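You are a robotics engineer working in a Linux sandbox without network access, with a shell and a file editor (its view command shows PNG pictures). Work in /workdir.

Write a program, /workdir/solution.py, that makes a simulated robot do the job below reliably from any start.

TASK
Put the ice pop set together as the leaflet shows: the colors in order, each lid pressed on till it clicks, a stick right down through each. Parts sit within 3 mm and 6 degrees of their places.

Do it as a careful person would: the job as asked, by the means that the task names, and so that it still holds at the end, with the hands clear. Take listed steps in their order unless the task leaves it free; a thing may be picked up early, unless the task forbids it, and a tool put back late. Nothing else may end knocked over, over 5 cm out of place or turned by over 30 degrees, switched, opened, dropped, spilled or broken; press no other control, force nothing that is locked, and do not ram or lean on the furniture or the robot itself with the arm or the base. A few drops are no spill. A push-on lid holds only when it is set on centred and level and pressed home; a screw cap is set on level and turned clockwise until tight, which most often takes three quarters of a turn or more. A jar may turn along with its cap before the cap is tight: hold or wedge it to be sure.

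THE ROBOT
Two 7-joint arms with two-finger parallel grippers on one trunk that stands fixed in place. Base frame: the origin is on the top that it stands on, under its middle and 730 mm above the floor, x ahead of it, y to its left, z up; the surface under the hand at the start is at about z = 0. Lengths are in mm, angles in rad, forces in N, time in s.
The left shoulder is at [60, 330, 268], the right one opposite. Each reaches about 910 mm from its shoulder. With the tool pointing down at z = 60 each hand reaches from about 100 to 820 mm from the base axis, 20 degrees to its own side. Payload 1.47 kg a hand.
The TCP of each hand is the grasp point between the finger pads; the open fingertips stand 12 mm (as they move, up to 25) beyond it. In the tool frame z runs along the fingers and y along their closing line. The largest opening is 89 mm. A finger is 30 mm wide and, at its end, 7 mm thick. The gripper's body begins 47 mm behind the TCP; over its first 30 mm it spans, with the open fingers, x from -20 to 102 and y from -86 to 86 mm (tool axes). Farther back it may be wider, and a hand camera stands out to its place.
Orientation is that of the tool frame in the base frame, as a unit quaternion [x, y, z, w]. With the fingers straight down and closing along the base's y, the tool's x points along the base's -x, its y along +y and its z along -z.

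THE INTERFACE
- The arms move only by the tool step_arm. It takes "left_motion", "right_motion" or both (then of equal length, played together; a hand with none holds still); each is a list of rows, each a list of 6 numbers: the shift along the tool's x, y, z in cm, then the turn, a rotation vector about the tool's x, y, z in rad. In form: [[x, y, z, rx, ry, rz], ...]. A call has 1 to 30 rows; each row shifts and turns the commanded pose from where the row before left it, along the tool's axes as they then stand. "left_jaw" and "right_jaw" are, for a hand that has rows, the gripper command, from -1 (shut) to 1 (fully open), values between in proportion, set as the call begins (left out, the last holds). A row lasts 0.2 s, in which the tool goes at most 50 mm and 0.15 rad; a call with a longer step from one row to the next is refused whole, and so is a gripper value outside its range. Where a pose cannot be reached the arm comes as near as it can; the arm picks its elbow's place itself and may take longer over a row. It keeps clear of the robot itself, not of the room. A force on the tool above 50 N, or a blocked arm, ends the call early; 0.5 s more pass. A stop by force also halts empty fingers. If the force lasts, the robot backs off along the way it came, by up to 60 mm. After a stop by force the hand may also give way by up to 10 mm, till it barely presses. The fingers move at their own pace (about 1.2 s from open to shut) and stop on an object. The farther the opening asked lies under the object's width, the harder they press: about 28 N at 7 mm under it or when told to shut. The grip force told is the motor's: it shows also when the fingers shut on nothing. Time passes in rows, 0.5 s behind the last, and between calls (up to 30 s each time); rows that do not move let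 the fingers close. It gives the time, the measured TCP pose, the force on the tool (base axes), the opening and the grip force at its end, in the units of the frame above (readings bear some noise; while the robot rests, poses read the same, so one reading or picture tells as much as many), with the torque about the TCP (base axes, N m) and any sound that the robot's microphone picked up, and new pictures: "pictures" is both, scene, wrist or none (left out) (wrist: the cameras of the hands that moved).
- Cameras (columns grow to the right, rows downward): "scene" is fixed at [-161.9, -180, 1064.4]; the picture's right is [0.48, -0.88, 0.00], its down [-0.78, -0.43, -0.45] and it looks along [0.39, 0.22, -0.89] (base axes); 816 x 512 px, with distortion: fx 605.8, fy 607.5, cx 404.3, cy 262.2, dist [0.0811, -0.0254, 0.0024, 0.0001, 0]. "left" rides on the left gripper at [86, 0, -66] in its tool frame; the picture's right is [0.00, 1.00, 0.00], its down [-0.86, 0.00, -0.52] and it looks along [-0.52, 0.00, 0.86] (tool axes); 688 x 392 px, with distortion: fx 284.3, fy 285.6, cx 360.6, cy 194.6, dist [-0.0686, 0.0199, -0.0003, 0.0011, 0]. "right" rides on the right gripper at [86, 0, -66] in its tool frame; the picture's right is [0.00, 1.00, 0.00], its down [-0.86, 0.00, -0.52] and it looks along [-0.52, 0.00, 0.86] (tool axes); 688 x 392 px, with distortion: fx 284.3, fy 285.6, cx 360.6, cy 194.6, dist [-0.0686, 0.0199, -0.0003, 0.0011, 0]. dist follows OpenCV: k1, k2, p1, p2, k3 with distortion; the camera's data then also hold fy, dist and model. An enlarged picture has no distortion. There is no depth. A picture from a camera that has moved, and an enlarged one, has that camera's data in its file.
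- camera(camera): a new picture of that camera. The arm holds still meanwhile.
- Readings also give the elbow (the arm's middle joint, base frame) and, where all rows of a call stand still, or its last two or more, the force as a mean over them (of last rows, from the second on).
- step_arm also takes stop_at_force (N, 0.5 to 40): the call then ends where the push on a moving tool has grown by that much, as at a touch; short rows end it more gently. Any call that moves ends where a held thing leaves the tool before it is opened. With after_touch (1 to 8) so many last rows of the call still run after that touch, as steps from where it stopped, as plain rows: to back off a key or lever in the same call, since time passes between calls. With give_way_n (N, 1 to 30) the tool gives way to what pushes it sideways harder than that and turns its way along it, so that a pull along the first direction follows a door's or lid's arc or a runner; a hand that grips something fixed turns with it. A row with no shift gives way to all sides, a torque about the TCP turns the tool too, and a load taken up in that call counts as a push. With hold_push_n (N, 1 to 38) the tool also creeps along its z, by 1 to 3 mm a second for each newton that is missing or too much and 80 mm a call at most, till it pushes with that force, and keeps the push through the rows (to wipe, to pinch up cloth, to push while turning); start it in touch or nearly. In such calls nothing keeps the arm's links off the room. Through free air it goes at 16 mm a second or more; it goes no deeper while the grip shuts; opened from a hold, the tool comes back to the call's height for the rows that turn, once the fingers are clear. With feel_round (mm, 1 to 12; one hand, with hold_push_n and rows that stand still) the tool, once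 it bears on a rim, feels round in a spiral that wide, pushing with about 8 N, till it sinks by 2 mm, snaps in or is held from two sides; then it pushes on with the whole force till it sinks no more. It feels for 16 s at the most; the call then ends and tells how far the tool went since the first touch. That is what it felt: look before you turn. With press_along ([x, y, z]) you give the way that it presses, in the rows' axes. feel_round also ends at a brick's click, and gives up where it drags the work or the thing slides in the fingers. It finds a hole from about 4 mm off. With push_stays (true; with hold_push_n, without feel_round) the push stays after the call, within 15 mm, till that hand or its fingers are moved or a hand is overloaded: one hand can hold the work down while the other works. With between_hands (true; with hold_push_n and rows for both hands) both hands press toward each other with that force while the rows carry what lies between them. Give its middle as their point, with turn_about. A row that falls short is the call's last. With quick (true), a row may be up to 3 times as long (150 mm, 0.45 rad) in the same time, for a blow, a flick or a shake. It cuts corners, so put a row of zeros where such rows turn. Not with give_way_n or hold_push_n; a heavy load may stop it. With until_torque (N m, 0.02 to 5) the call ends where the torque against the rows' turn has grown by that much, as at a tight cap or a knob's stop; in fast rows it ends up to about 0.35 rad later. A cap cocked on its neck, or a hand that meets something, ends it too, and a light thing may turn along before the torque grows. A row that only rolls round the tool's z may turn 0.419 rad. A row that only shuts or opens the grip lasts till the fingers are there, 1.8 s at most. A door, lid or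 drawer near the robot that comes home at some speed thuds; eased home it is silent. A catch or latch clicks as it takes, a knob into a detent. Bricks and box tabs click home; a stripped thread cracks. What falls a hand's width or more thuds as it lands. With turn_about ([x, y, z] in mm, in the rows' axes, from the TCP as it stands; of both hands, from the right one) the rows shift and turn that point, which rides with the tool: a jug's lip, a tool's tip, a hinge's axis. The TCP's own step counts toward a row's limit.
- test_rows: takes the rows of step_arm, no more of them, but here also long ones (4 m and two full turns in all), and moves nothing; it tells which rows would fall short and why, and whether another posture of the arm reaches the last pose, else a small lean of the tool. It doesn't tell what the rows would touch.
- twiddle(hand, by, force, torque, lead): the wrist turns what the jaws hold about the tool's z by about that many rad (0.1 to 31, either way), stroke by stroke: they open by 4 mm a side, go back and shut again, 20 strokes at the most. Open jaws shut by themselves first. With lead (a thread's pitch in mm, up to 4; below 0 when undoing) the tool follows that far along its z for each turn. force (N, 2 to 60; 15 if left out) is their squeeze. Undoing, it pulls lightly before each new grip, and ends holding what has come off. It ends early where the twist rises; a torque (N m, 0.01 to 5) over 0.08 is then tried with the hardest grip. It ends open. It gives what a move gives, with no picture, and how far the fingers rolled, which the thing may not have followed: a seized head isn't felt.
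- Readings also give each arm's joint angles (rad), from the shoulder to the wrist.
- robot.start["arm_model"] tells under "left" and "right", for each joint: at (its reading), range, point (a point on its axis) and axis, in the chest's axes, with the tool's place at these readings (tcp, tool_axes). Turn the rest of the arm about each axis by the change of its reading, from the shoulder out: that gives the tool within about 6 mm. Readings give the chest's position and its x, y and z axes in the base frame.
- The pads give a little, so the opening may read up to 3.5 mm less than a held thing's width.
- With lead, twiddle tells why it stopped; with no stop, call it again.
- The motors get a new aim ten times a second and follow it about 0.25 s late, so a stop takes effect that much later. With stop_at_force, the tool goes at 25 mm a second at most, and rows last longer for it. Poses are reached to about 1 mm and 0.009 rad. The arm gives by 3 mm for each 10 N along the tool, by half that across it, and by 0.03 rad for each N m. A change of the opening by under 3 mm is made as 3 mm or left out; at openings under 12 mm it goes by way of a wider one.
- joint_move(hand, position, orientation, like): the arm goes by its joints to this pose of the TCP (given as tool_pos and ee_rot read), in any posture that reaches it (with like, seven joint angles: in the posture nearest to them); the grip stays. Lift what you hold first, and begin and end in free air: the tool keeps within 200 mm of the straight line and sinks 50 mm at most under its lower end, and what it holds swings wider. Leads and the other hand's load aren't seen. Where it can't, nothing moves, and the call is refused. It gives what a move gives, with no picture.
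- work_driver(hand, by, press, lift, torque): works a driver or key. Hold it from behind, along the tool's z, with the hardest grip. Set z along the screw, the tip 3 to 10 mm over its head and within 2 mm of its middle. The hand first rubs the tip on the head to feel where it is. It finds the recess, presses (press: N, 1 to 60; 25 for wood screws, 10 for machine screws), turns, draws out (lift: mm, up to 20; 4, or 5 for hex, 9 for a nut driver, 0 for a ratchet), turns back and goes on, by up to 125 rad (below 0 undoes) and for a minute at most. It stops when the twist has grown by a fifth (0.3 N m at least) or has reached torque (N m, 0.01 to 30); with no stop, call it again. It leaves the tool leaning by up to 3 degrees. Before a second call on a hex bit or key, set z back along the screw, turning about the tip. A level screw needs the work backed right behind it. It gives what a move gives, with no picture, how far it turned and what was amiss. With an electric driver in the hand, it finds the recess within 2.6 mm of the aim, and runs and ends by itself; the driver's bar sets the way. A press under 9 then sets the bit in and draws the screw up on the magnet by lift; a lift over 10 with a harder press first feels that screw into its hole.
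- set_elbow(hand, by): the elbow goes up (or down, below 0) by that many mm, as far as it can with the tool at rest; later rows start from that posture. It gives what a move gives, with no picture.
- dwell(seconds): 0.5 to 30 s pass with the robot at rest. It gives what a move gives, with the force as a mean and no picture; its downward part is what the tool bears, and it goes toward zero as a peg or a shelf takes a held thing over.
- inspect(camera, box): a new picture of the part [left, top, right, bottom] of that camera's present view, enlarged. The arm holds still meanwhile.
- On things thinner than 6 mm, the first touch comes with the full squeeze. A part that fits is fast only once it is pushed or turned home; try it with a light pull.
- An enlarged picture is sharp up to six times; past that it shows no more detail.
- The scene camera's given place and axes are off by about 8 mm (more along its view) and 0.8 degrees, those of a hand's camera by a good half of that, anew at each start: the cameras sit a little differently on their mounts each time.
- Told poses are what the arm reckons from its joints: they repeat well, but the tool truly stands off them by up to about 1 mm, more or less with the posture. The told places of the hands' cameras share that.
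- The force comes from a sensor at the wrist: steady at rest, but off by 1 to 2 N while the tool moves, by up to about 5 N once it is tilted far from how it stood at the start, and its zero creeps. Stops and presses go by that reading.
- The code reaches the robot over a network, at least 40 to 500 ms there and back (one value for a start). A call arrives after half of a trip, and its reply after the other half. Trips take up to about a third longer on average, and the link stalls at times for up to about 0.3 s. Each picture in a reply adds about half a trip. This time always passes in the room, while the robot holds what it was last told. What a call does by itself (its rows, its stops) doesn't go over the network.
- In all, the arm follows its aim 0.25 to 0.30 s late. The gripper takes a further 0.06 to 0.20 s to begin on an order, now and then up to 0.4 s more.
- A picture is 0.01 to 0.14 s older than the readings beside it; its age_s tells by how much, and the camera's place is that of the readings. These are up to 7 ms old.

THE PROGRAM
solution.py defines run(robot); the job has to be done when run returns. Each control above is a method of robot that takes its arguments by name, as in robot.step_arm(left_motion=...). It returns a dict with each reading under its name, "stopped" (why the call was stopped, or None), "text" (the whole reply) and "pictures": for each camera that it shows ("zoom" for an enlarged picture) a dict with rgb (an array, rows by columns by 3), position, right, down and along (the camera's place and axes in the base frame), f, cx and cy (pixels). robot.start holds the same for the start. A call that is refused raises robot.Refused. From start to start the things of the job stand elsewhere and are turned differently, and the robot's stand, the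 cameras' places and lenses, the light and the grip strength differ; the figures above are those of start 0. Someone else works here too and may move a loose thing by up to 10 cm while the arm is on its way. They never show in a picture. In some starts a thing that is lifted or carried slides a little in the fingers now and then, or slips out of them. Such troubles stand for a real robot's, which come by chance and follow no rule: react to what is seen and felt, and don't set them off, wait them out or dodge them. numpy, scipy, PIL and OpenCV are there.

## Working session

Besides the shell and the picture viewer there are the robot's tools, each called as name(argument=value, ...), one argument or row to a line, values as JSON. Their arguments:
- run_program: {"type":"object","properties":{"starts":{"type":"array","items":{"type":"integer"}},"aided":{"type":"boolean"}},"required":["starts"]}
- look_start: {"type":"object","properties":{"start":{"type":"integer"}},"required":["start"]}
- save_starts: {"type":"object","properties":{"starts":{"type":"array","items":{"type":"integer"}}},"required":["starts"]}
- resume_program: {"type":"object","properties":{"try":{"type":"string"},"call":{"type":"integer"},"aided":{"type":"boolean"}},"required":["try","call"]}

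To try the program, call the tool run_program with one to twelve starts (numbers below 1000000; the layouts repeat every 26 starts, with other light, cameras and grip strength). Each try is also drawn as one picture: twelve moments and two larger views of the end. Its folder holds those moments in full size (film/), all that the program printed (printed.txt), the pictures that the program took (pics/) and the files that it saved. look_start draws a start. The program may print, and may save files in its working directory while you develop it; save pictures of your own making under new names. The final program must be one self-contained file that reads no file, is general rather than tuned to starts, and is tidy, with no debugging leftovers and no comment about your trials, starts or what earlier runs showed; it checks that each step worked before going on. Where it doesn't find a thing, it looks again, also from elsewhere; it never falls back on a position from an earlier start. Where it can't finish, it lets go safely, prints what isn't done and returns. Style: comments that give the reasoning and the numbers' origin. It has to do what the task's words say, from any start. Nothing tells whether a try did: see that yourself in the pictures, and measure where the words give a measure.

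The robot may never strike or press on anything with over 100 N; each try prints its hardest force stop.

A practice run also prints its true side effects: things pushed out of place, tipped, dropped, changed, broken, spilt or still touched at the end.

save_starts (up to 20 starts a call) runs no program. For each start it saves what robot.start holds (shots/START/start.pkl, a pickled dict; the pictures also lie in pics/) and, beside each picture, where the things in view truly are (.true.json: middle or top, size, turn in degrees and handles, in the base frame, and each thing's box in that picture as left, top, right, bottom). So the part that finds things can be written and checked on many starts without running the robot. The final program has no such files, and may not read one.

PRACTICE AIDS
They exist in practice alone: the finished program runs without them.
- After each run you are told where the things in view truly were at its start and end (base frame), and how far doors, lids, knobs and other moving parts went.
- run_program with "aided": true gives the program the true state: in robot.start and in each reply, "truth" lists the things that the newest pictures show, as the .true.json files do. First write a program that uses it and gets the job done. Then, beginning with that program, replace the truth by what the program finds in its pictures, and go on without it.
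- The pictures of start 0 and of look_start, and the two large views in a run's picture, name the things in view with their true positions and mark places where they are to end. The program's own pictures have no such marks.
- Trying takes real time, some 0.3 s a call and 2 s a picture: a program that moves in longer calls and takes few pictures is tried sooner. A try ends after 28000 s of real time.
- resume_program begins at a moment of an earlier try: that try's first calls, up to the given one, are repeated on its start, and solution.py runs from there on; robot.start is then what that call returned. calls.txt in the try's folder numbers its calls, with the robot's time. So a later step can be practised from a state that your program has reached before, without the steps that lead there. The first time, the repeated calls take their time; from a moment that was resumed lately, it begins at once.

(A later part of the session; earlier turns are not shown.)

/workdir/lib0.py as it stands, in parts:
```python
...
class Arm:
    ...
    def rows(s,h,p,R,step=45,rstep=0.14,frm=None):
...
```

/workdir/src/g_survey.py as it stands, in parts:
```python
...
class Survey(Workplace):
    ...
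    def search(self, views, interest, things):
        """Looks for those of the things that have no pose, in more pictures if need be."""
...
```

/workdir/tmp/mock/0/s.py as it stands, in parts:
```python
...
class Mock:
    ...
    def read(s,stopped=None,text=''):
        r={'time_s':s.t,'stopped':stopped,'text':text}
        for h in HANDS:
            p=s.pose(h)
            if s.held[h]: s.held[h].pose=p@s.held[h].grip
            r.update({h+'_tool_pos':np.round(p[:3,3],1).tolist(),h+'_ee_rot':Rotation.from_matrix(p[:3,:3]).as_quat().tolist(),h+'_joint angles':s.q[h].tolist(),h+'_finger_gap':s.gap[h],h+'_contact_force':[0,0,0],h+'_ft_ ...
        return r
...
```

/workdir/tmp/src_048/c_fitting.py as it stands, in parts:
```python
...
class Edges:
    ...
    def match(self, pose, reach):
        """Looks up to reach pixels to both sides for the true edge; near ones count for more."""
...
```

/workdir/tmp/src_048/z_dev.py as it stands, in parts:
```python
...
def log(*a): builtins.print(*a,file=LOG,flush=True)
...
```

```bash
cd /workdir && grep -n 'force\|Force' runs/049_start74/log.txt | grep -v stop_at_force | cut -c1-260 | head; sed -n '/PLAN green lid/,/PLAN purple lid/p' runs/049_start74/log.txt | grep -v 'fit picture' | cut -c1-250
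```

```text
1348:NUDGE red lid left [-2.94, 1.15, 0.0] left [0.23, -0.11, -0.2] force [-0.5, 0.6, 2.5]
1372:NUDGE orange lid left [-1.98, 1.33, 0.0] left [0.17, -0.22, 0.0] force [-0.5, 0.1, 0.1]
1396:NUDGE yellow lid left [-1.83, 2.08, 0.0] left [-0.09, -0.3, 0.1] force [-0.3, 0.0, -0.1]
1417:NUDGE green lid left [-1.86, -0.55, 0.0] left [-0.0, 0.2, 0.1] force [-0.2, 0.1, 0.3]
1453:NUDGE red lid left [-1.62, 1.43, 0.0] left [-0.79, 0.61, 0.2] force [-0.6, 0.0, -0.1]
PLAN green lid right tilt -15 width 16 cost 69.57  [136.3, -86.7, 40.5, 90.0, 15.0, 180.0] [183.8, 201.3, 131.5, -82.6, 15.0, 180.0]
   #612 t=1035.0 step_ r [98.0, -547.0, 540.3] F [-0.6, -0.1, -0.1] gap 32.3 q [-1.34, -0.55, -0.03, 1.58, -0.02, 2.11, 0.03] {'right_jaw': -0.2792792792792792}  ['stops so far: 1, the hardest at 50 N']
vantage [0.0, 0.0, 0.0] 0.85 26.23
   #613 t=1037.2 joint l [316.7, 315.3, 307.6] F [-0.2, -0.1, -0.2] gap 25.7 q [0.04, -0.78, 0.0, 2.46, 0.01, 1.46, -0.34]   ['stops so far: 1, the hardest at 50 N']
   #614 t=1039.2 joint l [229.4, 519.6, 433.3] F [-0.2, -0.2, 0.0] gap 25.7 q [-0.85, -0.67, 0.0, 2.02, 0.01, 1.78, -0.17]   ['stops so far: 1, the hardest at 50 N']
   #615 t=1041.2 joint l [21.5, 547.0, 540.0] F [-0.5, -0.2, -0.3] gap 25.7 q [-1.73, -0.56, -0.01, 1.59, -0.0, 2.1, 0.01]   ['stops so far: 1, the hardest at 50 N']
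   #616 t=1043.2 joint r [313.8, -468.5, 417.7] F [-0.6, -0.2, -0.2] gap 32.3 q [-0.44, -0.5, -0.03, 1.95, -0.04, 1.79, -0.05]   ['stops so far: 1, the hardest at 50 N']
   #617 t=1045.3 joint r [338.8, -216.2, 274.9] F [-0.3, -0.2, 0.3] gap 32.3 q [0.42, -0.46, 0.01, 2.32, -0.05, 1.45, -0.14]   ['stops so far: 1, the hardest at 50 N']
   #618 t=1047.3 joint r [135.9, -87.1, 137.7] F [-0.9, -0.3, 0.3] gap 32.3 q [1.29, -0.41, 0.04, 2.68, -0.06, 1.12, -0.22]   ['stops so far: 1, the hardest at 50 N']
   #620 inspect right [267, 56, 455, 163]
measure green lid share 0.98 pose [138.0, -82.1, -0.1, 0.0, -0.0, 0.0] change [1.6, 0.1, -0.1, 0.0, 0.0, 0.0]
   #621 t=1050.1 joint r [137.6, -86.3, 138.0] F [-0.6, -0.3, 0.4] gap 32.3 q [1.28, -0.41, 0.03, 2.68, -0.06, 1.12, -0.23]   ['stops so far: 1, the hardest at 50 N']
test_rows every row is in reach
   #623 t=1052.3 step_ r [138.5, -87.0, 58.3] F [-0.4, -0.4, 0.5] gap 32.3 q [1.26, -0.19, 0.05, 2.78, -0.08, 0.81, -0.2]   ['stops so far: 1, the hardest at 50 N']
   #624 inspect right [239, 120, 481, 258]
measure green lid share 0.98 pose [137.9, -82.9, -0.1, 0.0, -0.0, 0.0] change [-0.1, -0.8, -0.1, -0.0, 0.0, 0.0]
   #625 t=1054.4 step_ r [137.6, -88.1, 40.1] F [-0.3, -0.3, 0.6] gap 32.3 q [1.25, -0.13, 0.05, 2.79, -0.09, 0.74, -0.18] {'stop_at_force': 5.0}  ['stops so far: 1, the hardest at 50 N']
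   #626 t=1056.2 step_ r [137.6, -87.9, 40.3] F [-0.3, -0.2, 0.5] gap 15.5 q [1.25, -0.13, 0.05, 2.79, -0.09, 0.74, -0.19] {'right_jaw': -1.0}  ['stops so far: 1, the hardest at 50 N']
   #627 t=1058.8 step_ r [137.3, -87.7, 140.5] F [-0.4, 0.1, 0.3] gap 15.5 q [1.25, -0.42, 0.06, 2.68, -0.04, 1.13, -0.23]   ['stops so far: 1, the hardest at 50 N']
vantage [0.0, 0.0, 50.0] 0.78 28.22
   #628 t=1061.1 joint l [210.6, 589.4, 400.0] F [-0.5, -0.1, 0.1] gap 25.7 q [-1.01, -0.56, -0.02, 2.06, -0.01, 1.64, 0.02]   ['stops so far: 1, the hardest at 50 N']
   #629 REFUSED joint_move {'hand': 'right', 'position': [183.8, 201.26, 225.52], 'like': [1.31, 0.09, 0.0, 2.02, 0.14, 0.8, 2.67], 'orientation': [0.74, -0.65, -0.1, -0.09]} it found no way there; nothing moved
test_rows right hand would fall short: row 21 (row 21: the arm would meet the other arm; short by 14.0 mm and 0.14 rad; no clear posture reaches the last pose f
   #631 t=1064.8 joint r [151.0, 94.2, 215.3] F [-0.6, 0.2, 0.3] gap 15.5 q [1.26, -0.1, 0.09, 2.2, 0.01, 1.05, 1.64]   ['stops so far: 1, the hardest at 50 N']
   #632 REFUSED joint_move {'hand': 'right', 'position': [183.8, 201.26, 225.52], 'like': [1.31, 0.09, 0.0, 2.02, 0.14, 0.8, 2.67], 'orientation': [0.74, -0.65, -0.1, -0.09]} it found no way there; nothing moved
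test_rows right hand would fall short: row 7, 8 (row 7: the arm would meet the other arm; short by 5.0 mm and 0.052 rad; no clear posture reaches the last pose 
   #634 REFUSED joint_move {'hand': 'right', 'position': [183.8, 201.26, 225.52], 'like': [1.31, 0.09, 0.0, 2.02, 0.14, 0.8, 2.67], 'orientation': [0.74, -0.65, -0.1, -0.09]} it found no way there; nothing moved
test_rows right hand would fall short: row 7, 8 (row 7: the arm would meet the other arm; short by 5.0 mm and 0.052 rad; no clear posture reaches the last pose 
   #636 t=1068.0 joint r [183.9, 201.2, 285.4] F [-0.8, -0.6, -0.2] gap 15.5 q [1.21, 0.04, 0.1, 1.9, 0.11, 0.96, 2.69]   ['stops so far: 1, the hardest at 50 N']
   #637 REFUSED joint_move {'hand': 'right', 'position': [183.8, 201.26, 225.52], 'like': [1.31, 0.09, 0.0, 2.02, 0.14, 0.8, 2.67], 'orientation': [0.74, -0.65, -0.1, -0.09]} it found no way there; nothing moved
test_rows right hand would fall short: row 3 (row 3: the arm would meet the other arm; short by 15.0 mm and 0.0 rad; no clear posture reaches the last pose from
   #639 t=1069.6 joint r [183.2, 201.2, 285.4] F [-0.7, -0.3, 0.1] gap 15.5 q [1.21, 0.04, 0.1, 1.9, 0.11, 0.96, 2.7]   ['stops so far: 1, the hardest at 50 N']
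   #640 REFUSED joint_move {'hand': 'right', 'position': [183.8, 201.26, 225.52], 'like': [1.31, 0.09, 0.0, 2.02, 0.14, 0.8, 2.67], 'orientation': [0.74, -0.65, -0.1, -0.09]} it found no way there; nothing moved
test_rows right hand would fall short: row 3 (row 3: the arm would meet the other arm; short by 14.0 mm and 0.0 rad; no clear posture reaches the last pose from
vantage [0.0, 70.0, 0.0] 0.73 34.07
   #642 t=1071.4 joint r [252.8, 211.1, 175.3] F [-0.8, 0.2, -0.1] gap 15.5 q [1.18, 0.25, 0.01, 1.96, 0.2, 0.72, 2.5]   ['stops so far: 1, the hardest at 50 N']
   #644 inspect right [340, 55, 609, 208]
measure green mold share 0.93 pose [187.1, 197.8, 19.7, -22.6, 0.0, -0.0] change [2.1, 2.0, -0.3, -0.0, -0.0, -0.0]
vantage [-50.0, 70.0, 0.0] 0.86 30.62
   #645 t=1074.5 joint r [247.1, 259.7, 174.8] F [-0.7, -0.3, -0.3] gap 15.5 q [1.22, 0.39, 0.01, 1.76, 0.16, 0.76, 2.58]   ['stops so far: 1, the hardest at 50 N']
   #647 inspect right [227, 140, 494, 291]
measure green lid share 0.92 pose [247.5, 254.9, 135.2, -172.3, 0.0, 0.4] change [0.1, -0.1, -0.1, -0.0, 0.2, -0.0]
   #648 t=1077.6 joint r [186.4, 202.7, 176.0] F [-0.9, -0.5, 0.1] gap 15.5 q [1.27, 0.16, 0.04, 2.09, 0.15, 0.66, 2.65]   ['stops so far: 1, the hardest at 50 N']
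test_rows every row is in reach
   #650 t=1079.5 step_ r [185.8, 202.4, 153.3] F [-0.4, -0.4, -0.2] gap 15.5 q [1.27, 0.19, 0.04, 2.11, 0.16, 0.6, 2.64]   ['stops so far: 1, the hardest at 50 N']
   #651 t=1081.5 step_ r [186.7, 202.5, 133.4] F [-0.7, -0.1, 0.7] gap 15.5 q [1.27, 0.23, 0.05, 2.13, 0.17, 0.55, 2.63] {'stop_at_force': 5.0} stopped in row 6 (right hand): the force on the tool changed by as much as  ['stops so far: 1, the hardest
   #652 t=1082.8 step_ r [186.5, 202.6, 133.5] F [-0.4, -0.3, 0.6] gap 15.5 q [1.27, 0.23, 0.05, 2.13, 0.17, 0.55, 2.63] {'stop_at_force': 5.0} stopped in row 2 (right hand): the force on the tool changed by as much as  ['stops so far: 1, the hardest
touch green lid off [0.17, 0.03, 2.07]
   #653 t=1084.2 step_ r [186.7, 202.8, 133.4] F [-0.2, 0.0, 1.9] gap 15.5 q [1.27, 0.23, 0.05, 2.13, 0.17, 0.54, 2.63]   ['stops so far: 1, the hardest at 50 N']
   #654 t=1085.6 step_ r [186.8, 203.5, 133.2] F [-0.7, -1.3, 5.6] gap 15.5 q [1.27, 0.23, 0.05, 2.13, 0.17, 0.54, 2.63]   ['stops so far: 1, the hardest at 50 N']
   #655 t=1087.0 step_ r [186.6, 203.2, 133.2] F [0.1, -0.2, 6.3] gap 15.5 q [1.27, 0.23, 0.05, 2.13, 0.17, 0.54, 2.63]   ['stops so far: 1, the hardest at 50 N']
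   #656 t=1088.4 step_ r [186.8, 203.0, 133.1] F [-0.3, 0.1, 8.7] gap 15.5 q [1.26, 0.23, 0.05, 2.13, 0.17, 0.54, 2.62]   ['stops so far: 1, the hardest at 50 N']
   #657 t=1089.8 step_ r [186.3, 202.6, 133.1] F [0.3, 0.1, 10.0] gap 15.5 q [1.26, 0.23, 0.05, 2.13, 0.17, 0.54, 2.62]   ['stops so far: 1, the hardest at 50 N']
   #658 t=1091.2 step_ r [186.5, 203.0, 132.9] F [-1.0, -1.6, 13.2] gap 15.5 q [1.26, 0.23, 0.05, 2.13, 0.17, 0.55, 2.62]   ['stops so far: 1, the hardest at 50 N']
   #659 t=1092.6 step_ r [186.4, 202.9, 132.9] F [-0.7, -0.3, 13.7] gap 15.5 q [1.27, 0.23, 0.05, 2.13, 0.17, 0.54, 2.63]   ['stops so far: 1, the hardest at 50 N']
   #660 t=1094.0 step_ r [186.6, 203.1, 133.0] F [-0.7, -1.2, 16.6] gap 15.5 q [1.26, 0.23, 0.05, 2.13, 0.17, 0.54, 2.62]   ['stops so far: 1, the hardest at 50 N']
   #661 t=1095.4 step_ r [186.8, 203.2, 132.8] F [-1.2, -0.6, 17.8] gap 15.5 q [1.27, 0.23, 0.05, 2.13, 0.17, 0.54, 2.63]   ['stops so far: 1, the hardest at 50 N']
   #662 t=1096.8 step_ r [186.6, 202.9, 131.8] F [-1.1, 1.3, 17.3] gap 15.5 q [1.27, 0.23, 0.05, 2.14, 0.17, 0.53, 2.62]   ['heard: snap', 'stops so far: 1, the hardest at 50 N']
   #663 t=1098.2 step_ r [186.5, 202.8, 131.8] F [-0.5, 1.2, 15.9] gap 15.5 q [1.27, 0.23, 0.05, 2.13, 0.16, 0.53, 2.63]   ['stops so far: 1, the hardest at 50 N']
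   #664 t=1099.6 step_ r [186.5, 202.4, 131.8] F [0.0, 1.7, 12.9] gap 15.5 q [1.26, 0.23, 0.05, 2.13, 0.17, 0.55, 2.62]   ['stops so far: 1, the hardest at 50 N']
   #665 t=1101.0 step_ r [186.5, 202.2, 131.8] F [-0.1, 0.9, 11.1] gap 15.5 q [1.26, 0.23, 0.05, 2.13, 0.17, 0.55, 2.62]   ['stops so far: 1, the hardest at 50 N']
   #666 t=1102.4 step_ r [186.2, 201.9, 131.8] F [0.0, 1.1, 8.5] gap 15.5 q [1.27, 0.23, 0.05, 2.13, 0.16, 0.54, 2.64]   ['stops so far: 1, the hardest at 50 N']
   #667 t=1103.8 step_ r [186.0, 201.3, 131.8] F [-0.5, 0.0, 6.6] gap 15.5 q [1.26, 0.23, 0.05, 2.13, 0.17, 0.55, 2.62]   ['stops so far: 1, the hardest at 50 N']
   #668 t=1105.2 step_ r [186.0, 201.5, 131.9] F [-0.4, -0.8, 4.3] gap 15.5 q [1.27, 0.23, 0.05, 2.13, 0.17, 0.54, 2.63]   ['stops so far: 1, the hardest at 50 N']
   #669 t=1106.6 step_ r [186.4, 202.4, 131.9] F [-1.2, -1.0, 1.0] gap 15.5 q [1.26, 0.23, 0.05, 2.13, 0.17, 0.55, 2.62]   ['stops so far: 1, the hardest at 50 N']
   #670 t=1108.2 step_ r [186.5, 202.5, 131.9] F [-0.5, -0.4, 0.3] gap 25.7 q [1.26, 0.23, 0.05, 2.13, 0.17, 0.55, 2.62] {'right_jaw': -0.4144144144144144}  ['stops so far: 1, the hardest at 50 N']
   #671 t=1110.2 step_ r [186.5, 202.2, 178.4] F [-0.3, -0.5, -0.3] gap 25.7 q [1.26, 0.15, 0.05, 2.08, 0.15, 0.66, 2.64]   ['stops so far: 1, the hardest at 50 N']
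   #672 inspect right [252, 91, 470, 215]
measure green lid share 1.00 pose [186.5, 198.3, 91.1, -172.0, 0.0, -0.0] change [0.4, -1.0, 0.1, 0.0, -0.0, -0.0]
placed green lid off seat [-0.7, 0.3, -0.0, -149.4, 0.0, 0.0] in tray [51.2, -1.6, 91.0, 89.7, 0.0, 0.0]
CHECKPOINT 672 green lid t 1110.2 cpu 116
PLAN purple lid left tilt -30 width 16 cost 77.17  [337.7, -337.8, 41.6, 60.0, 30.0, 180.0] [178.3, 245.7, 132.6, -51.9, 30.0, 180.0]
```

```bash
cd /workdir && grep -v 'fit picture' runs/049_start93/log.txt | awk '/PLAN purple mold/{c++} c==1' | cut -c1-230 | head -70; echo ======; grep -v 'fit picture' runs/049_start96/log.txt | awk '/PLAN orange mold/{c++} c==1' | cut -c1-230 | head -70
```

```text
PLAN purple mold left tilt 0 width 37 cost 4.82  [386.2, 468.8, 91.7, 30.0, -0.0, 180.0] [304.3, -44.4, 111.7, -84.8, 0.0, -180.0]
   #278 t=436.9 step_ l [98.4, 546.0, 539.7] F [0.2, -0.1, -0.1] gap 53.2 q [-1.34, -0.56, -0.02, 1.59, -0.01, 2.11, 0.02] {'left_jaw': 0.1936936936936937}  
vantage [0.0, 0.0, 0.0] 0.85 33.07
   #279 t=439.2 joint r [463.7, -310.0, 297.7] F [1.0, 0.3, -0.7] gap 47.2 q [0.08, -0.26, -0.02, 2.11, -0.01, 1.28, -0.46]   
   #280 t=441.2 joint r [283.6, -584.4, 431.7] F [0.4, -0.1, -0.5] gap 47.2 q [-0.86, -0.41, 0.0, 1.85, 0.0, 1.7, -0.24]   
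   #281 t=443.0 joint r [21.5, -545.9, 540.6] F [0.6, -0.1, -0.7] gap 47.2 q [-1.73, -0.56, -0.01, 1.59, 0.0, 2.11, 0.0]   
   #282 t=445.4 joint l [284.2, 607.6, 351.3] F [0.1, -0.1, 0.0] gap 53.2 q [-0.84, -0.41, -0.04, 2.09, -0.02, 1.46, 0.08]   
   #283 t=447.7 joint l [386.2, 469.3, 140.1] F [-0.1, 0.1, -0.2] gap 53.2 q [-0.41, -0.26, 0.01, 2.58, 0.0, 0.82, 0.12]   
   #285 inspect left [227, 108, 489, 258]
measure purple mold share 0.79 pose [385.2, 469.1, 0.3, -0.0, 0.0, 0.0] change [-1.0, 0.3, 0.3, -0.0, 0.0, 0.0]
measure purple mold share 0.79 pose [385.2, 469.1, 0.3, -0.0, 0.0, 0.0] change [-1.0, 0.3, 0.3, -0.0, 0.0, 0.0]
   #286 t=449.9 joint l [385.2, 469.1, 140.3] F [0.0, -0.1, -0.1] gap 53.2 q [-0.41, -0.26, 0.01, 2.58, 0.0, 0.82, 0.12]   
test_rows every row is in reach
   #288 t=451.4 step_ l [385.1, 468.9, 109.5] F [0.2, 0.0, -0.1] gap 53.2 q [-0.41, -0.19, 0.01, 2.62, 0.0, 0.71, 0.12]   
   #289 inspect left [196, 119, 516, 301]
measure purple mold share 0.06 pose [378.5, 459.8, 0.0, -0.0, 0.0, 0.0] change [-6.7, -9.3, 0.0, -0.0, -0.0, 0.0]
measure purple mold share 0.03 pose [383.6, 469.8, 0.1, -0.0, 0.0, 0.0] change [-1.6, 0.7, 0.1, -0.0, -0.0, 0.0]
TROUBLE the purple mold is not where it was
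   #290 t=452.6 step_ l [385.2, 469.0, 109.6] F [0.0, -0.1, -0.2] gap 53.2 q [-0.41, -0.19, 0.01, 2.62, 0.0, 0.71, 0.12] {'left_jaw': 0.1981981981981984}  
   #291 t=454.1 step_ l [385.3, 469.1, 132.8] F [0.2, 0.0, -0.3] gap 53.2 q [-0.41, -0.24, 0.01, 2.59, 0.0, 0.79, 0.12]   
   #292 t=457.1 joint l [319.9, 330.3, 375.1] F [0.1, -0.1, -0.5] gap 53.2 q [0.44, -0.62, 0.03, 2.23, -0.48, 1.78, 1.99]   
   #293 t=458.5 step_ l [320.1, 330.4, 375.1] F [0.2, -0.2, -0.4] gap 9.2 q [0.44, -0.62, 0.03, 2.23, -0.48, 1.78, 1.99] {'left_jaw': -0.7747747747747747}  
   #295 camera left 
   #296 t=461.0 joint l [446.6, 434.1, 375.0] F [-0.1, 0.1, -0.4] gap 9.2 q [0.05, -0.19, 0.0, 1.89, -0.51, 1.62, 1.9]   
   #298 camera left 
   #299 t=465.1 joint l [311.0, 397.6, 375.3] F [0.5, 0.0, -0.3] gap 9.2 q [-0.26, -1.23, -0.0, 2.64, 0.0, 1.19, -0.0]   
   #301 camera left 
fits 0.76 [370.1, 439.6, 13.1, -108.5, 82.4, 0.0] 0.61 0.70 [370.1, 439.7, 13.7, -108.6, 83.0, 0.0] 0.64 0.68 [341.3, 366.4, 13.1, 62.8, 82.4, 0.0] 0.36 0.62 [340.7, 365.1, 25.9, -116.9, 86.1, -180.0] 0.47
identify purple mold 0.73 0.61 [370.1, 439.6, 13.1, -108.5, 82.4, 0.0]
   #302 t=472.0 joint l [360.1, 414.6, 343.6] F [0.1, -0.3, -0.2] gap 9.2 q [-0.32, -0.62, -0.0, 2.28, 0.07, 1.42, -1.43]   
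   #303 t=474.4 joint l [414.3, 436.5, 269.2] F [0.0, 0.0, 0.2] gap 9.2 q [-0.33, -0.01, -0.06, 1.92, 0.13, 1.66, -2.84]   
   #305 inspect left [273, 96, 459, 201]
   #306 t=478.6 joint l [375.0, 363.9, 279.6] F [0.3, -0.1, -0.4] gap 9.2 q [-0.1, -0.56, -0.01, 2.4, -0.0, 1.3, -0.8]   
   #308 inspect left [276, 98, 416, 178]
   #309 t=482.8 joint l [288.7, 331.1, 269.0] F [0.2, -0.1, -0.3] gap 9.2 q [0.39, -1.22, -0.01, 2.84, -0.4, 1.33, 1.14]   
   #311 inspect left [259, 70, 445, 175]
   #312 t=485.5 joint l [336.2, 411.3, 280.1] F [-0.1, -0.3, -0.2] gap 9.2 q [-0.3, -0.66, 0.01, 2.47, 0.01, 1.34, 1.8]   
   #314 inspect left [281, 75, 458, 175]
fits 0.79 [372.2, 438.0, 13.1, -108.6, 82.4, -0.0] 0.69 0.72 [372.1, 438.0, 13.1, -108.5, 82.1, 0.0] 0.74 0.67 [341.2, 364.4, 13.1, 62.6, 82.4, -0.0] 0.18 0.60 [341.0, 364.1, 31.8, -116.9, 80.8, 180.0] 0.36
identify purple mold 0.77 0.69 [372.2, 438.0, 13.1, -108.6, 82.4, -0.0]
CHECKPOINT 314 purple mold t 486.5 cpu 86
======
PLAN orange mold left tilt 0 width 37 cost 4.73  [196.9, -148.6, 91.7, -75.0, 0.0, 180.0] [346.9, -119.3, 111.7, -46.5, 0.0, -180.0]
   #216 t=409.5 step_ l [-108.0, 188.7, 540.1] F [0.4, -0.1, -0.7] gap 53.1 q [2.35, -0.56, 0.04, 1.59, 0.03, 2.11, -0.04] {'left_jaw': 0.1936936936936937}  
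vantage [0.0, 0.0, 0.0] 0.85 33.05
   #217 t=411.9 joint r [407.7, -377.6, 280.1] F [0.2, 0.1, -0.2] gap 47.1 q [-0.14, -0.43, -0.0, 2.31, 0.01, 1.26, -0.52]   
   #218 t=414.9 joint r [210.8, -589.4, 399.6] F [0.2, -0.2, -0.4] gap 47.1 q [-1.01, -0.56, -0.02, 2.06, -0.01, 1.64, 0.01]   
   #219 t=417.3 joint l [122.9, 112.6, 535.8] F [0.7, -0.3, -0.7] gap 53.1 q [1.24, -0.55, 0.02, 1.6, 0.01, 2.09, -0.05]   
   #220 t=419.9 joint l [176.1, -77.3, 366.9] F [0.5, -0.1, -0.7] gap 53.1 q [1.3, -0.18, -0.01, 1.84, 0.0, 1.48, -0.02]   
   #221 t=421.7 joint l [196.6, -148.3, 140.6] F [0.1, -0.2, -0.4] gap 53.1 q [1.26, 0.19, 0.04, 2.07, -0.01, 0.88, -0.02]   
   #223 inspect left [229, 97, 499, 251]
measure orange mold share 0.09 pose [188.4, -139.5, 0.0, 0.0, 0.0, 0.0] change [-8.4, 9.0, 0.0, 0.0, 0.0, -0.0]
measure orange mold share 0.05 pose [198.1, -147.8, 0.0, 0.0, 0.0, 0.0] change [1.2, 0.7, 0.0, 0.0, -0.0, -0.0]
vantage [35.0, 0.0, 50.0] 0.76 28.17
   #224 t=424.8 joint l [206.0, -181.7, 190.0] F [0.5, -0.2, -0.7] gap 53.1 q [1.25, 0.24, 0.04, 1.85, -0.01, 1.05, -0.01]   
   #226 inspect left [260, 123, 468, 242]
measure orange mold share 0.11 pose [202.8, -147.7, 0.0, -0.0, 0.0, 0.0] change [5.9, 0.9, 0.0, -0.0, 0.0, 0.0]
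measure orange mold share 0.05 pose [197.2, -148.7, -0.0, 0.0, 0.0, 0.0] change [0.3, -0.1, -0.0, -0.0, 0.0, 0.0]
vantage [-50.0, 0.0, 50.0] 0.75 40.00
   #227 t=429.0 joint l [184.2, -100.9, 190.5] F [0.7, -0.3, -0.8] gap 53.1 q [1.23, -0.03, 0.06, 2.19, 0.0, 0.98, -0.03]   
   #229 inspect left [256, 12, 470, 134]
measure orange mold share 0.05 pose [198.5, -147.7, 0.0, 0.0, 0.0, 0.0] change [1.6, 0.9, 0.0, -0.0, -0.0, -0.0]
measure orange mold share 0.06 pose [196.8, -148.1, 0.0, 0.0, 0.0, 0.0] change [-0.0, 0.5, 0.0, -0.0, -0.0, -0.0]
TROUBLE the orange mold is not where it was
   #230 t=432.0 step_ l [184.1, -100.9, 190.5] F [0.7, -0.2, -0.7] gap 53.1 q [1.23, -0.03, 0.06, 2.19, 0.0, 0.98, -0.03] {'left_jaw': 0.19594594594594605}  
   #231 t=433.4 step_ l [184.2, -100.9, 190.5] F [0.7, -0.3, -0.7] gap 53.1 q [1.23, -0.03, 0.06, 2.19, 0.0, 0.98, -0.03]   
   #232 t=435.4 joint l [112.5, -54.8, 383.7] F [0.3, -0.3, -0.9] gap 53.1 q [1.34, -0.29, 0.08, 1.89, 0.02, 1.54, -0.03]   
   #233 t=437.1 joint l [58.3, 103.6, 536.7] F [0.7, -0.1, -0.7] gap 53.1 q [1.52, -0.55, 0.03, 1.6, 0.02, 2.09, -0.04]   
   #234 t=439.0 joint l [-108.1, 188.5, 540.4] F [0.4, 0.0, -0.7] gap 53.1 q [2.35, -0.56, 0.04, 1.58, 0.03, 2.11, -0.05]   
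   #235 t=441.9 joint r [331.6, -398.9, 383.5] F [0.3, -0.1, -0.3] gap 47.1 q [-0.09, -0.58, -0.0, 2.12, -0.16, 1.69, 0.67]   
   #236 t=443.9 joint r [289.1, -194.0, 375.4] F [0.0, 0.0, -0.5] gap 47.1 q [0.8, -0.6, 0.03, 2.17, -0.31, 1.73, 1.32]   
   #237 t=445.8 joint r [127.0, -78.7, 375.4] F [0.2, 0.1, -0.3] gap 47.1 q [1.69, -0.63, 0.07, 2.23, -0.46, 1.76, 1.96]   
   #238 t=447.4 step_ r [127.4, -78.8, 375.3] F [0.2, 0.1, -0.3] gap 9.9 q [1.69, -0.63, 0.06, 2.23, -0.46, 1.76, 1.96] {'right_jaw': -0.7747747747747747}  
   #240 camera right 
   #241 t=451.4 joint r [277.4, -201.1, 414.4] F [0.2, -0.1, -0.3] gap 9.9 q [0.78, -0.62, 0.08, 2.07, -0.32, 1.84, 1.44]   
   #242 t=453.5 joint r [298.6, -385.5, 455.1] F [0.1, -0.1, -0.4] gap 9.9 q [-0.05, -0.6, 0.04, 1.91, -0.22, 1.93, 0.97]   
   #243 t=455.4 joint r [188.5, -526.1, 497.7] F [0.1, 0.2, -0.1] gap 9.9 q [-0.88, -0.58, 0.01, 1.75, -0.11, 2.02, 0.49]   
   #244 t=457.4 joint r [22.0, -546.4, 539.8] F [0.1, -0.1, -0.6] gap 9.9 q [-1.73, -0.56, -0.01, 1.59, -0.01, 2.11, 0.0]   
   #245 t=460.7 joint l [62.3, 103.0, 536.3] F [0.2, -0.3, -0.6] gap 53.1 q [1.54, -0.55, 0.01, 1.6, 0.01, 2.09, -1.92]   
   #246 t=463.4 joint l [259.8, -16.4, 375.3] F [0.2, -0.1, -0.7] gap 53.1 q [0.74, -0.19, -0.0, 1.89, 0.52, 1.62, -1.91]   
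   #247 t=465.3 step_ l [259.7, -16.4, 375.3] F [0.1, -0.2, -0.9] gap 10.3 q [0.74, -0.2, -0.0, 1.9, 0.52, 1.62, -1.9] {'left_jaw': -0.7747747747747747}  
   #249 camera left 
   #250 t=469.2 joint l [55.3, 104.2, 536.5] F [0.4, -0.2, -1.1] gap 10.3 q [1.56, -0.55, 0.01, 1.6, 0.01, 2.09, -1.92]   
   #251 t=472.3 joint l [-108.6, 188.4, 539.9] F [0.2, -0.1, -0.5] gap 10.3 q [2.35, -0.56, 0.05, 1.59, 0.02, 2.11, -0.04]   
   #252 t=474.5 joint r [242.7, -491.2, 454.9] F [-0.4, 0.1, -0.3] gap 9.9 q [-1.0, -0.59, 0.01, 1.9, 0.25, 1.95, -1.01]   
   #253 t=476.6 joint r [311.0, -262.5, 374.8] F [0.1, 0.3, -0.4] gap 9.9 q [-0.17, -0.62, -0.03, 2.23, 0.47, 1.78, -1.99]   
   #255 camera right 
fits 0.83 [193.8, -118.3, 13.1, 98.2, 82.4, -0.0] 0.71 0.77 [194.7, -119.1, 21.3, 99.0, 89.8, -0.0] 0.83 0.71 [176.2, -42.6, 13.1, -71.5, 82.4, -0.0] 0.33 0.66 [178.7, -43.4, 47.1, 106.0, 67.7, 180.0] 0.40
identify orange mold 0.80 0.71 [193.8, -118.3, 13.1, 98.2, 82.4, -0.0]
   #256 t=484.4 joint r [259.3, -150.7, 317.9] F [0.1, -0.1, -0.3] gap 9.9 q [0.54, -0.65, -0.02, 2.35, 0.23, 1.55, -1.94]   
   #257 t=486.1 joint r [154.1, -59.8, 280.5] F [0.3, -0.2, -0.5] gap 9.9 q [1.23, -0.67, 0.0, 2.48, 0.0, 1.34, -1.92]   
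   #259 inspect right [281, 105, 406, 176]
   #260 t=490.2 joint r [171.4, -140.5, 268.6] F [-0.2, -0.1, -0.7] gap 9.9 q [0.79, -1.41, -0.0, 2.92, 0.25, 1.28, -0.63]   
   #262 inspect right [269, 102, 456, 208]
   #263 t=495.2 joint r [214.5, -70.8, 280.2] F [-0.2, -0.1, -0.4] gap 9.9 q [1.0, -0.61, 0.03, 2.44, 0.02, 1.32, 1.37]   
   #265 inspect right [293, 88, 454, 180]
   #266 t=499.8 joint r [200.0, 20.5, 268.9] F [0.1, -0.2, -0.2] gap 9.9 q [1.16, 0.03, 0.07, 1.86, -0.07, 1.68, 2.99]   
   #268 inspect right [263, 72, 452, 179]
fits 0.88 [193.7, -118.3, 13.1, 98.1, 82.4, -0.0] 0.79 0.82 [193.7, -118.3, 13.1, 98.1, 82.2, -0.0] 0.89 0.72 [185.1, -39.4, 13.1, -86.4, 82.4, -0.0] 0.17 0.66 [176.3, -39.6, 29.7, 106.6, 82.8, -180.0] 0.36
identify orange mold 0.87 0.79 [193.7, -118.3, 13.1, 98.1, 82.4, -0.0]
CHECKPOINT 268 orange mold t 501.0 cpu 88
```

```bash
cd /workdir && python - <<'E'
import glob,re
for d in sorted(glob.glob('runs/0[2-9]*')):
    try: L=open(d+'/log.txt').read().split('\n')
    except: continue
    plan=None; n=0; picked=False
    for k,l in enumerate(L):
        m=re.match(r'   #(\d+)',l)
        if m: n=int(m.group(1))
        if l.startswith('PLAN'): plan=l; k0=k
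        if l.startswith('TROUBLE') and 'is not where it was' in l and 'in place' not in l:
            nm=l[12:].split(' is not')[0]
            prev=[x for x in L[:k0] if x.startswith('TROUBLE') and nm in x]
            if prev: continue
            ids=[x for x in L[k:k+150] if x.startswith('identify '+nm)]
            meas=[x.split('share')[1][:5] for x in L[k0:k] if x.startswith('measure')]
            print(d[5:],n,nm,re.search(r'\[[^\]]*\]',plan).group(0)[:16],'->',ids[0].split(nm)[1] if ids else None,meas[::2])
E
grep -n 'stops so far' runs/049_start74/log.txt | head -1; grep -v 'fit picture' runs/049_start74/log.txt | grep -B22 -m1 -A8 'stops so far' | cut -c1-260
```

```text
020_start0 232 green mold [228.1, 308.4, 9 ->  0.82 0.65 [250.4, 294.9, 13.1, -29.3, 82.4, 0.0] [' 0.04', ' 0.03']
026_start2 308 red lid [207.8, -186.7,  ->  0.82 0.60 [252.7, -241.5, 0.0, 0.0, -0.0, -0.0] [' 0.99']
026_start4 164 rack plate [418.6, 160.6, 2 -> None [' 0.99', ' 0.91', ' 0.81', ' 0.27', ' 0.32']
027_start4 204 orange mold [181.1, 22.1, 91 ->  0.82 0.71 [148.7, -117.3, 13.1, 74.5, 82.4, 0.0] [' 0.10', ' 0.06']
029_start7 133 rack plate [430.6, -93.1, 2 ->  0.75 0.81 [466.6, -33.5, -0.0, 98.7, -0.0, -0.0] [' 0.99']
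030_start13 178 red mold [455.5, 280.2, 9 ->  0.82 0.81 [464.2, 331.8, 13.1, 79.8, 82.4, -0.0] [' 1.00']
033_start11 317 purple mold [331.2, 187.4, 9 ->  0.79 0.74 [367.5, 245.5, 0.0, -0.3, -0.0, 0.0] [' 0.01', ' 0.00']
033_start14 157 rack plate [443.8, 130.2, 2 ->  0.75 1.00 [438.5, 194.5, 0.0, 83.6, 0.0, -0.0] [' 1.00']
033_start16 193 red mold [239.6, 463.1, 9 ->  0.65 0.75 [191.3, 434.5, 0.0, -0.1, 0.0, 0.0] [' 0.98']
034_start17 784 purple lid [171.1, -359.0,  ->  0.72 0.91 [253.8, -305.9, 0.0, -0.2, -0.0, -0.0] [' 0.95']
035_start21 141 rack plate [418.9, -73.8, 2 ->  0.38 1.00 [460.7, 13.9, -0.0, 98.3, -0.0, 0.0] [' 1.00']
036_start22 625 stick [444.2, -154.6,  -> None [' 0.99', ' 1.00']
036_start25 284 purple mold [448.2, 383.5, 9 ->  0.76 0.76 [493.1, 394.3, 4.3, -5.1, -1.1, 1.4] [' 0.01', ' 0.03']
036_start25 785 udge the orange lid [402.0, -257.1,  -> None [' 0.94', ' 0.86', ' 1.00', ' 0.87', ' 0.86']
037_start17 247 red mold [344.4, 419.1, 9 ->  0.77 0.72 [352.9, 375.0, 0.0, 0.1, -0.0, 0.0] [' 0.98', ' 0.02']
039_start27 193 orange mold [157.0, 445.6, 9 ->  0.66 0.66 [232.3, 384.9, 0.0, -0.4, 0.0, -0.0] [' 0.06', ' 0.05', ' 0.02']
039_start33 349 orange lid [183.8, -521.5,  ->  0.84 0.91 [157.8, -459.6, 0.0, -0.0, 0.0, 0.0] [' 1.00', ' 0.00']
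039_start35 259 green mold [427.8, 327.6, 9 ->  0.78 0.74 [396.5, 323.1, 13.1, -166.6, 82.4, -0.0] [' 0.96', ' 0.01']
040_start37 464 yellow mold [85.0, 92.6, 91. ->  0.63 0.62 [52.8, 144.9, 0.0, -0.2, 0.0, -0.0] [' 0.92', ' 0.01']
040_start39 736 purple mold [245.0, 200.8, 9 ->  0.76 0.52 [257.7, 218.0, 13.1, 59.9, 82.4, 0.0] [' 0.93', ' 0.00']
040_start40 258 rack plate [444.6, 128.1, 2 ->  0.74 0.99 [462.9, 193.6, 0.0, 82.9, -0.0, -0.0] [' 0.99', ' 0.08']
040_start41 409 red lid [305.7, -222.1,  ->  0.81 0.98 [335.9, -149.0, 0.0, 0.0, -0.0, 0.0] [' 1.00', ' 0.00']
042_start37 1210 green lid [293.9, -22.8, 4 ->  0.48 0.00 [269.8, -47.0, 0.0, 0.0, 0.0, 0.0] [' 0.38', ' 0.53', ' 0.39']
043_start37 1233 green lid [293.9, -22.8, 4 ->  0.79 0.97 [378.5, 93.5, 23.6, 75.2, 39.3, 180.0] [' 0.40', ' 0.41', ' 0.49', ' 0.46', ' 0.07', ' 0.07', ' 0.06', ' 0.01']
044_start38 559 yellow mold [234.7, -123.8,  ->  0.83 0.79 [292.6, -149.5, 13.1, -133.8, 82.4, -0.0] [' 0.00', ' 0.00', ' 0.00']
045_start43 368 purple mold [159.9, 183.4, 9 ->  0.60 0.54 [156.5, 176.7, 13.1, -136.4, 82.4, -0.0] [' 0.05', ' 0.04', ' 0.05']
045_start44 436 red mold [196.1, 63.0, 91 ->  0.76 0.70 [191.4, 62.2, 13.1, 145.7, 82.4, 0.0] [' 0.08', ' 0.05', ' 0.09']
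047_start52 167 red mold [450.2, 247.6, 9 ->  0.77 0.85 [450.1, 226.3, 13.1, -80.4, 82.4, 0.0] [' 0.00', ' 0.00', ' 0.01']
047_start61 265 green mold [426.9, 327.8, 9 ->  0.74 0.80 [403.2, 404.8, 0.0, -0.2, 0.0, 0.0] [' 0.92', ' 0.00']
048_start64 136 rack plate [472.9, -100.5,  ->  0.74 0.98 [449.2, -4.5, 0.0, 138.4, 0.0, -0.0] [' 0.99', ' 0.17']
048_start67 563 orange mold [436.4, -212.5,  ->  0.42 0.25 [459.0, -159.7, 80.0, -179.9, -0.0, -180.0] [' 0.18', ' 0.20', ' 0.11']
048_start67 662 purple mold [388.3, 470.6, 9 ->  0.73 0.75 [384.9, 415.5, 0.0, -0.0, -0.0, 0.0] [' 0.04', ' 0.06', ' 0.01']
048_start72 249 yellow mold [213.4, 260.4, 9 ->  0.78 0.67 [261.4, 326.7, 0.0, -0.1, 0.0, 0.0] [' 0.08', ' 0.07', ' 0.10']
048_start73 141 rack plate [418.3, -74.3, 2 ->  0.74 0.97 [448.2, -15.3, 0.0, 98.6, 0.0, -0.0] [' 1.00', ' 0.02']
049_start76 151 rack plate [471.5, -29.3, 2 ->  0.72 0.89 [471.6, -90.0, 0.0, 91.8, 0.0, 0.0] [' 0.98', ' 0.33']
049_start93 289 purple mold [386.2, 468.8, 9 ->  0.73 0.61 [370.1, 439.6, 13.1, -108.5, 82.4, 0.0] [' 0.79', ' 0.06']
049_start96 229 orange mold [196.9, -148.6,  ->  0.80 0.71 [193.8, -118.3, 13.1, 98.2, 82.4, -0.0] [' 0.09', ' 0.11', ' 0.05']
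915:   #585 t=992.4 step_ l [192.1, 145.5, 135.6] F [-0.5, -0.2, -0.1] gap 15.5 q [0.94, -0.82, 0.01, 2.98, 0.01, 0.98, -0.51] {'stop_at_force': 5.0} stopped in row 2 (left hand): the force on the tool passed its limit at 50  ['stops so far: 1, the hardest at 50 N']
   #567 t=968.0 joint l [272.7, -198.8, 134.8] F [-0.5, -0.1, 0.0] gap 32.0 q [1.16, 0.42, 0.04, 1.75, -0.02, 0.96, -0.1]   
test_rows every row is in reach
   #569 t=970.3 step_ l [272.1, -200.0, 55.1] F [-0.5, -0.1, 0.1] gap 32.0 q [1.15, 0.55, 0.04, 1.81, -0.03, 0.78, -0.09]   
   #570 inspect left [236, 156, 482, 296]
measure yellow lid share 0.96 pose [272.5, -199.5, 0.1, 0.5, 0.0, 0.0] change [0.3, -0.0, 0.1, -0.0, 0.0, 0.0]
   #571 t=972.4 step_ l [271.9, -199.3, 37.5] F [-0.4, 0.0, 0.2] gap 32.0 q [1.15, 0.58, 0.04, 1.81, -0.04, 0.75, -0.08] {'stop_at_force': 5.0}  
   #572 t=974.1 step_ l [271.9, -199.5, 37.8] F [-0.7, -0.4, 1.4] gap 15.8 q [1.15, 0.58, 0.04, 1.81, -0.04, 0.74, -0.09] {'left_jaw': -1.0}  
   #573 t=976.8 step_ l [272.2, -199.3, 137.5] F [-0.4, -0.1, 0.1] gap 15.8 q [1.13, 0.42, 0.06, 1.75, -0.03, 0.97, -0.09]   
vantage [-50.0, 0.0, 0.0] 0.78 18.54
   #574 t=978.9 joint l [257.5, 24.2, 240.7] F [-0.4, -0.2, 0.0] gap 15.8 q [0.99, -0.36, 0.02, 2.37, -0.02, 1.14, -0.35]   
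   #575 t=980.8 joint l [183.5, 197.5, 172.6] F [-0.3, -0.3, 0.0] gap 15.5 q [0.82, -1.15, 0.0, 2.99, 0.0, 1.3, -0.62]   
   #577 inspect left [241, 40, 482, 177]
measure yellow mold share 0.82 pose [192.1, 145.2, 19.8, -157.7, 0.0, -0.0] change [-1.4, 3.6, -0.2, -0.0, -0.0, -0.0]
measure yellow mold share 0.83 pose [192.0, 145.2, 19.8, -157.7, 0.0, -0.0] change [-1.4, 3.6, -0.2, -0.0, 0.0, -0.0]
vantage [-100.0, 70.0, 50.0] 0.81 40.00
   #578 t=984.2 joint l [246.6, 255.8, 222.8] F [-0.5, -0.2, 0.1] gap 15.5 q [0.39, -1.04, -0.0, 2.81, -0.01, 1.37, -1.06]   
   #580 inspect left [224, 172, 494, 326]
measure yellow lid share 0.94 pose [246.5, 255.4, 185.4, -8.0, -0.1, 0.2] change [-0.1, 0.1, 0.7, 0.0, 0.0, 0.1]
   #581 t=987.6 joint l [191.7, 145.5, 172.4] F [-0.2, 0.0, 0.0] gap 15.5 q [0.94, -0.88, 0.01, 2.89, 0.01, 1.13, -0.5]   
test_rows every row is in reach
   #583 t=989.4 step_ l [191.9, 145.7, 151.3] F [-0.5, -0.1, 0.0] gap 15.5 q [0.94, -0.85, 0.01, 2.94, 0.01, 1.04, -0.5]   
   #584 t=991.2 step_ l [192.3, 145.2, 135.9] F [-0.5, -0.3, -0.2] gap 15.5 q [0.94, -0.82, 0.02, 2.97, 0.01, 0.98, -0.5] {'stop_at_force': 5.0} stopped in row 5 (left hand): the force on the tool changed by as much as w 
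   #585 t=992.4 step_ l [192.1, 145.5, 135.6] F [-0.5, -0.2, -0.1] gap 15.5 q [0.94, -0.82, 0.01, 2.98, 0.01, 0.98, -0.51] {'stop_at_force': 5.0} stopped in row 2 (left hand): the force on the tool passed its limit at 50  ['stops so far: 1, the hardest at 50 N
touch yellow lid off [0.04, 0.05, 7.49]
   #586 t=993.8 step_ l [192.2, 145.5, 141.9] F [-0.2, -0.1, -0.1] gap 15.5 q [0.94, -0.83, 0.01, 2.96, 0.01, 1.01, -0.51]   ['stops so far: 1, the hardest at 50 N']
TROUBLE in place the yellow lid does not go into its place
   #587 t=995.6 step_ l [192.0, 145.3, 171.9] F [-0.6, -0.1, 0.0] gap 15.5 q [0.94, -0.88, 0.01, 2.89, 0.01, 1.12, -0.51]   ['stops so far: 1, the hardest at 50 N']
vantage [-50.0, 0.0, 0.0] 0.78 19.23
   #588 t=997.0 joint l [183.5, 198.0, 172.7] F [-0.2, -0.4, 0.1] gap 15.5 q [0.82, -1.16, -0.0, 2.99, 0.0, 1.3, -0.63]   ['stops so far: 1, the hardest at 50 N']
   #590 inspect left [236, 33, 478, 171]
measure yellow mold share 0.80 pose [192.7, 145.0, 19.9, -157.7, 0.0, -0.0] change [-0.5, 0.4, -0.1, 0.0, 0.0, -0.0]
```

```bash
cd /workdir && python - <<'E'
import glob,re,collections,numpy as np
C=collections.Counter(); rows=[]; last=[]
for d in sorted(glob.glob('runs/0[3-9]*')):
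    try: L=open(d+'/log.txt').read().split('\n')
    except: continue
    S=[]; N=[]
    tray=[l for l in L if l.startswith('identify tray')]
    for l in L:
        if l.startswith('SEEN'):
            v=[eval(x) for x in re.findall(r'\[[^\]]*\]',l)]; S.append(np.array(v[:5])); N.append([])
        if l.startswith('NUDGE') and S: N[-1].append(['red','orange','yellow','green','purple'].index(l.split()[1]))
    if not S: continue
    C[len(S)-1]+=1; last.append(np.linalg.norm(S[-1],axis=1).max())
    for a,b,n in zip(S,S[1:],N):
        if n: rows.append((a,b,n))
print(sorted(C.items()),np.sort(last)[-5:].round(2))
# model: change_k = g*way_k*(nudged) + a*sum(ways)
for ax in (0,1):
    X=[];Y=[]
    for a,b,n in rows:
        tot=-a[n,ax].sum()
        for k in range(5):
            own=-a[k,ax]*(k in n); X.append([own,(tot-own)*(k in n),(tot-own)*(k not in n)]); Y.append(b[k,ax]-a[k,ax])
    X=np.array(X);Y=np.array(Y); c=np.linalg.lstsq(X,Y,rcond=None)[0]; print(ax,c.round(2),(Y-X@c).std().round(2),len(rows))
print('single nudges')
for a,b,n in rows:
    if len(n)==1: k=n[0]; print(k,a[k],b[k],np.delete(b-a,k,0).mean(0).round(2))
E
```

```text
[(0, 4), (1, 36), (2, 18), (3, 6)] [1.69 1.69 1.69 1.69 3.  ]
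0 [0.92 0.09 0.02] 0.48 90
1 [1.01 0.07 0.07] 0.7 90
single nudges
0 [0.8  1.95] [-0.15  0.88] [-0.02  0.01]
3 [ 1.38 -1.39] [-0.05 -0.24] [0.59 0.05]
2 [1.49 1.55] [-0.02 -0.2 ] [ 0.05 -0.11]
0 [0.72 2.09] [0.39 0.3 ] [-0.    0.27]
4 [0.73 1.69] [ 0.02 -1.13] [ 0.04 -0.36]
2 [-1.67  0.95] [-0.62 -0.3 ] [0.02 0.88]
0 [-0.96  1.58] [-0.22 -0.62] [0.12 0.19]
2 [1.   1.55] [ 1.3  -1.23] [ 0.12 -1.13]
2 [ 1.3  -1.23] [ 0.13 -0.43] [0.09 0.06]
3 [1.75 0.98] [0.06 0.05] [0.06 0.  ]
3 [-1.53 -0.88] [ 0.06 -0.22] [-0.02 -0.09]
1 [ 2.1  -0.04] [0.58 0.56] [0.19 0.02]
0 [-1.72  2.2 ] [-1.15  2.86] [-0.03  0.35]
0 [-1.15  2.86] [-0.24 -0.58] [-0.03 -0.39]
0 [ 1.57 -0.98] [-0.12  0.13] [ 0.04 -0.07]
0 [-0.39  1.89] [ 0.18 -0.45] [-0.02  0.06]
2 [-1.8   0.27] [ 0.08 -0.53] [0.17 0.04]
1 [-1.73 -1.1 ] [-0.68  0.46] [-0.01  0.02]
0 [-1.96  0.96] [-0.97  0.79] [0.16 0.42]
4 [-1.7  -0.17] [0.02 0.15] [ 0.16 -0.1 ]
4 [-0.04  2.78] [-0.09  0.17] [-0.02 -0.43]
3 [ 0.71 -1.75] [ 0.61 -0.43] [ 0.07 -0.05]
3 [-0.09  1.78] [-0.08  0.2 ] [ 0.19 -0.04]
0 [ 1.56 -1.28] [ 0.16 -0.28] [-0.1  -0.15]
4 [ 0.26 -1.79] [ 0.   -0.69] [0.03 0.02]
3 [ 0.82 -1.82] [ 0.24 -0.85] [-0.05 -0.04]
4 [ 0.81 -1.61] [-0.64 -0.88] [-0.44  0.16]
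1 [-1.69  0.7 ] [ 0.58 -0.83] [ 0.16 -0.07]
1 [0.58 1.67] [-0.37  0.34] [-0.11 -0.02]
0 [-1.49  1.86] [ 0.24 -1.67] [-0.04 -0.36]
0 [-1.65 -1.4 ] [-0.04 -0.41] [0.05 0.2 ]
4 [-0.57 -1.66] [0.46 0.47] [0.03 0.  ]
3 [-0.85 -1.89] [-0.7  -0.12] [-0.08  0.02]
```

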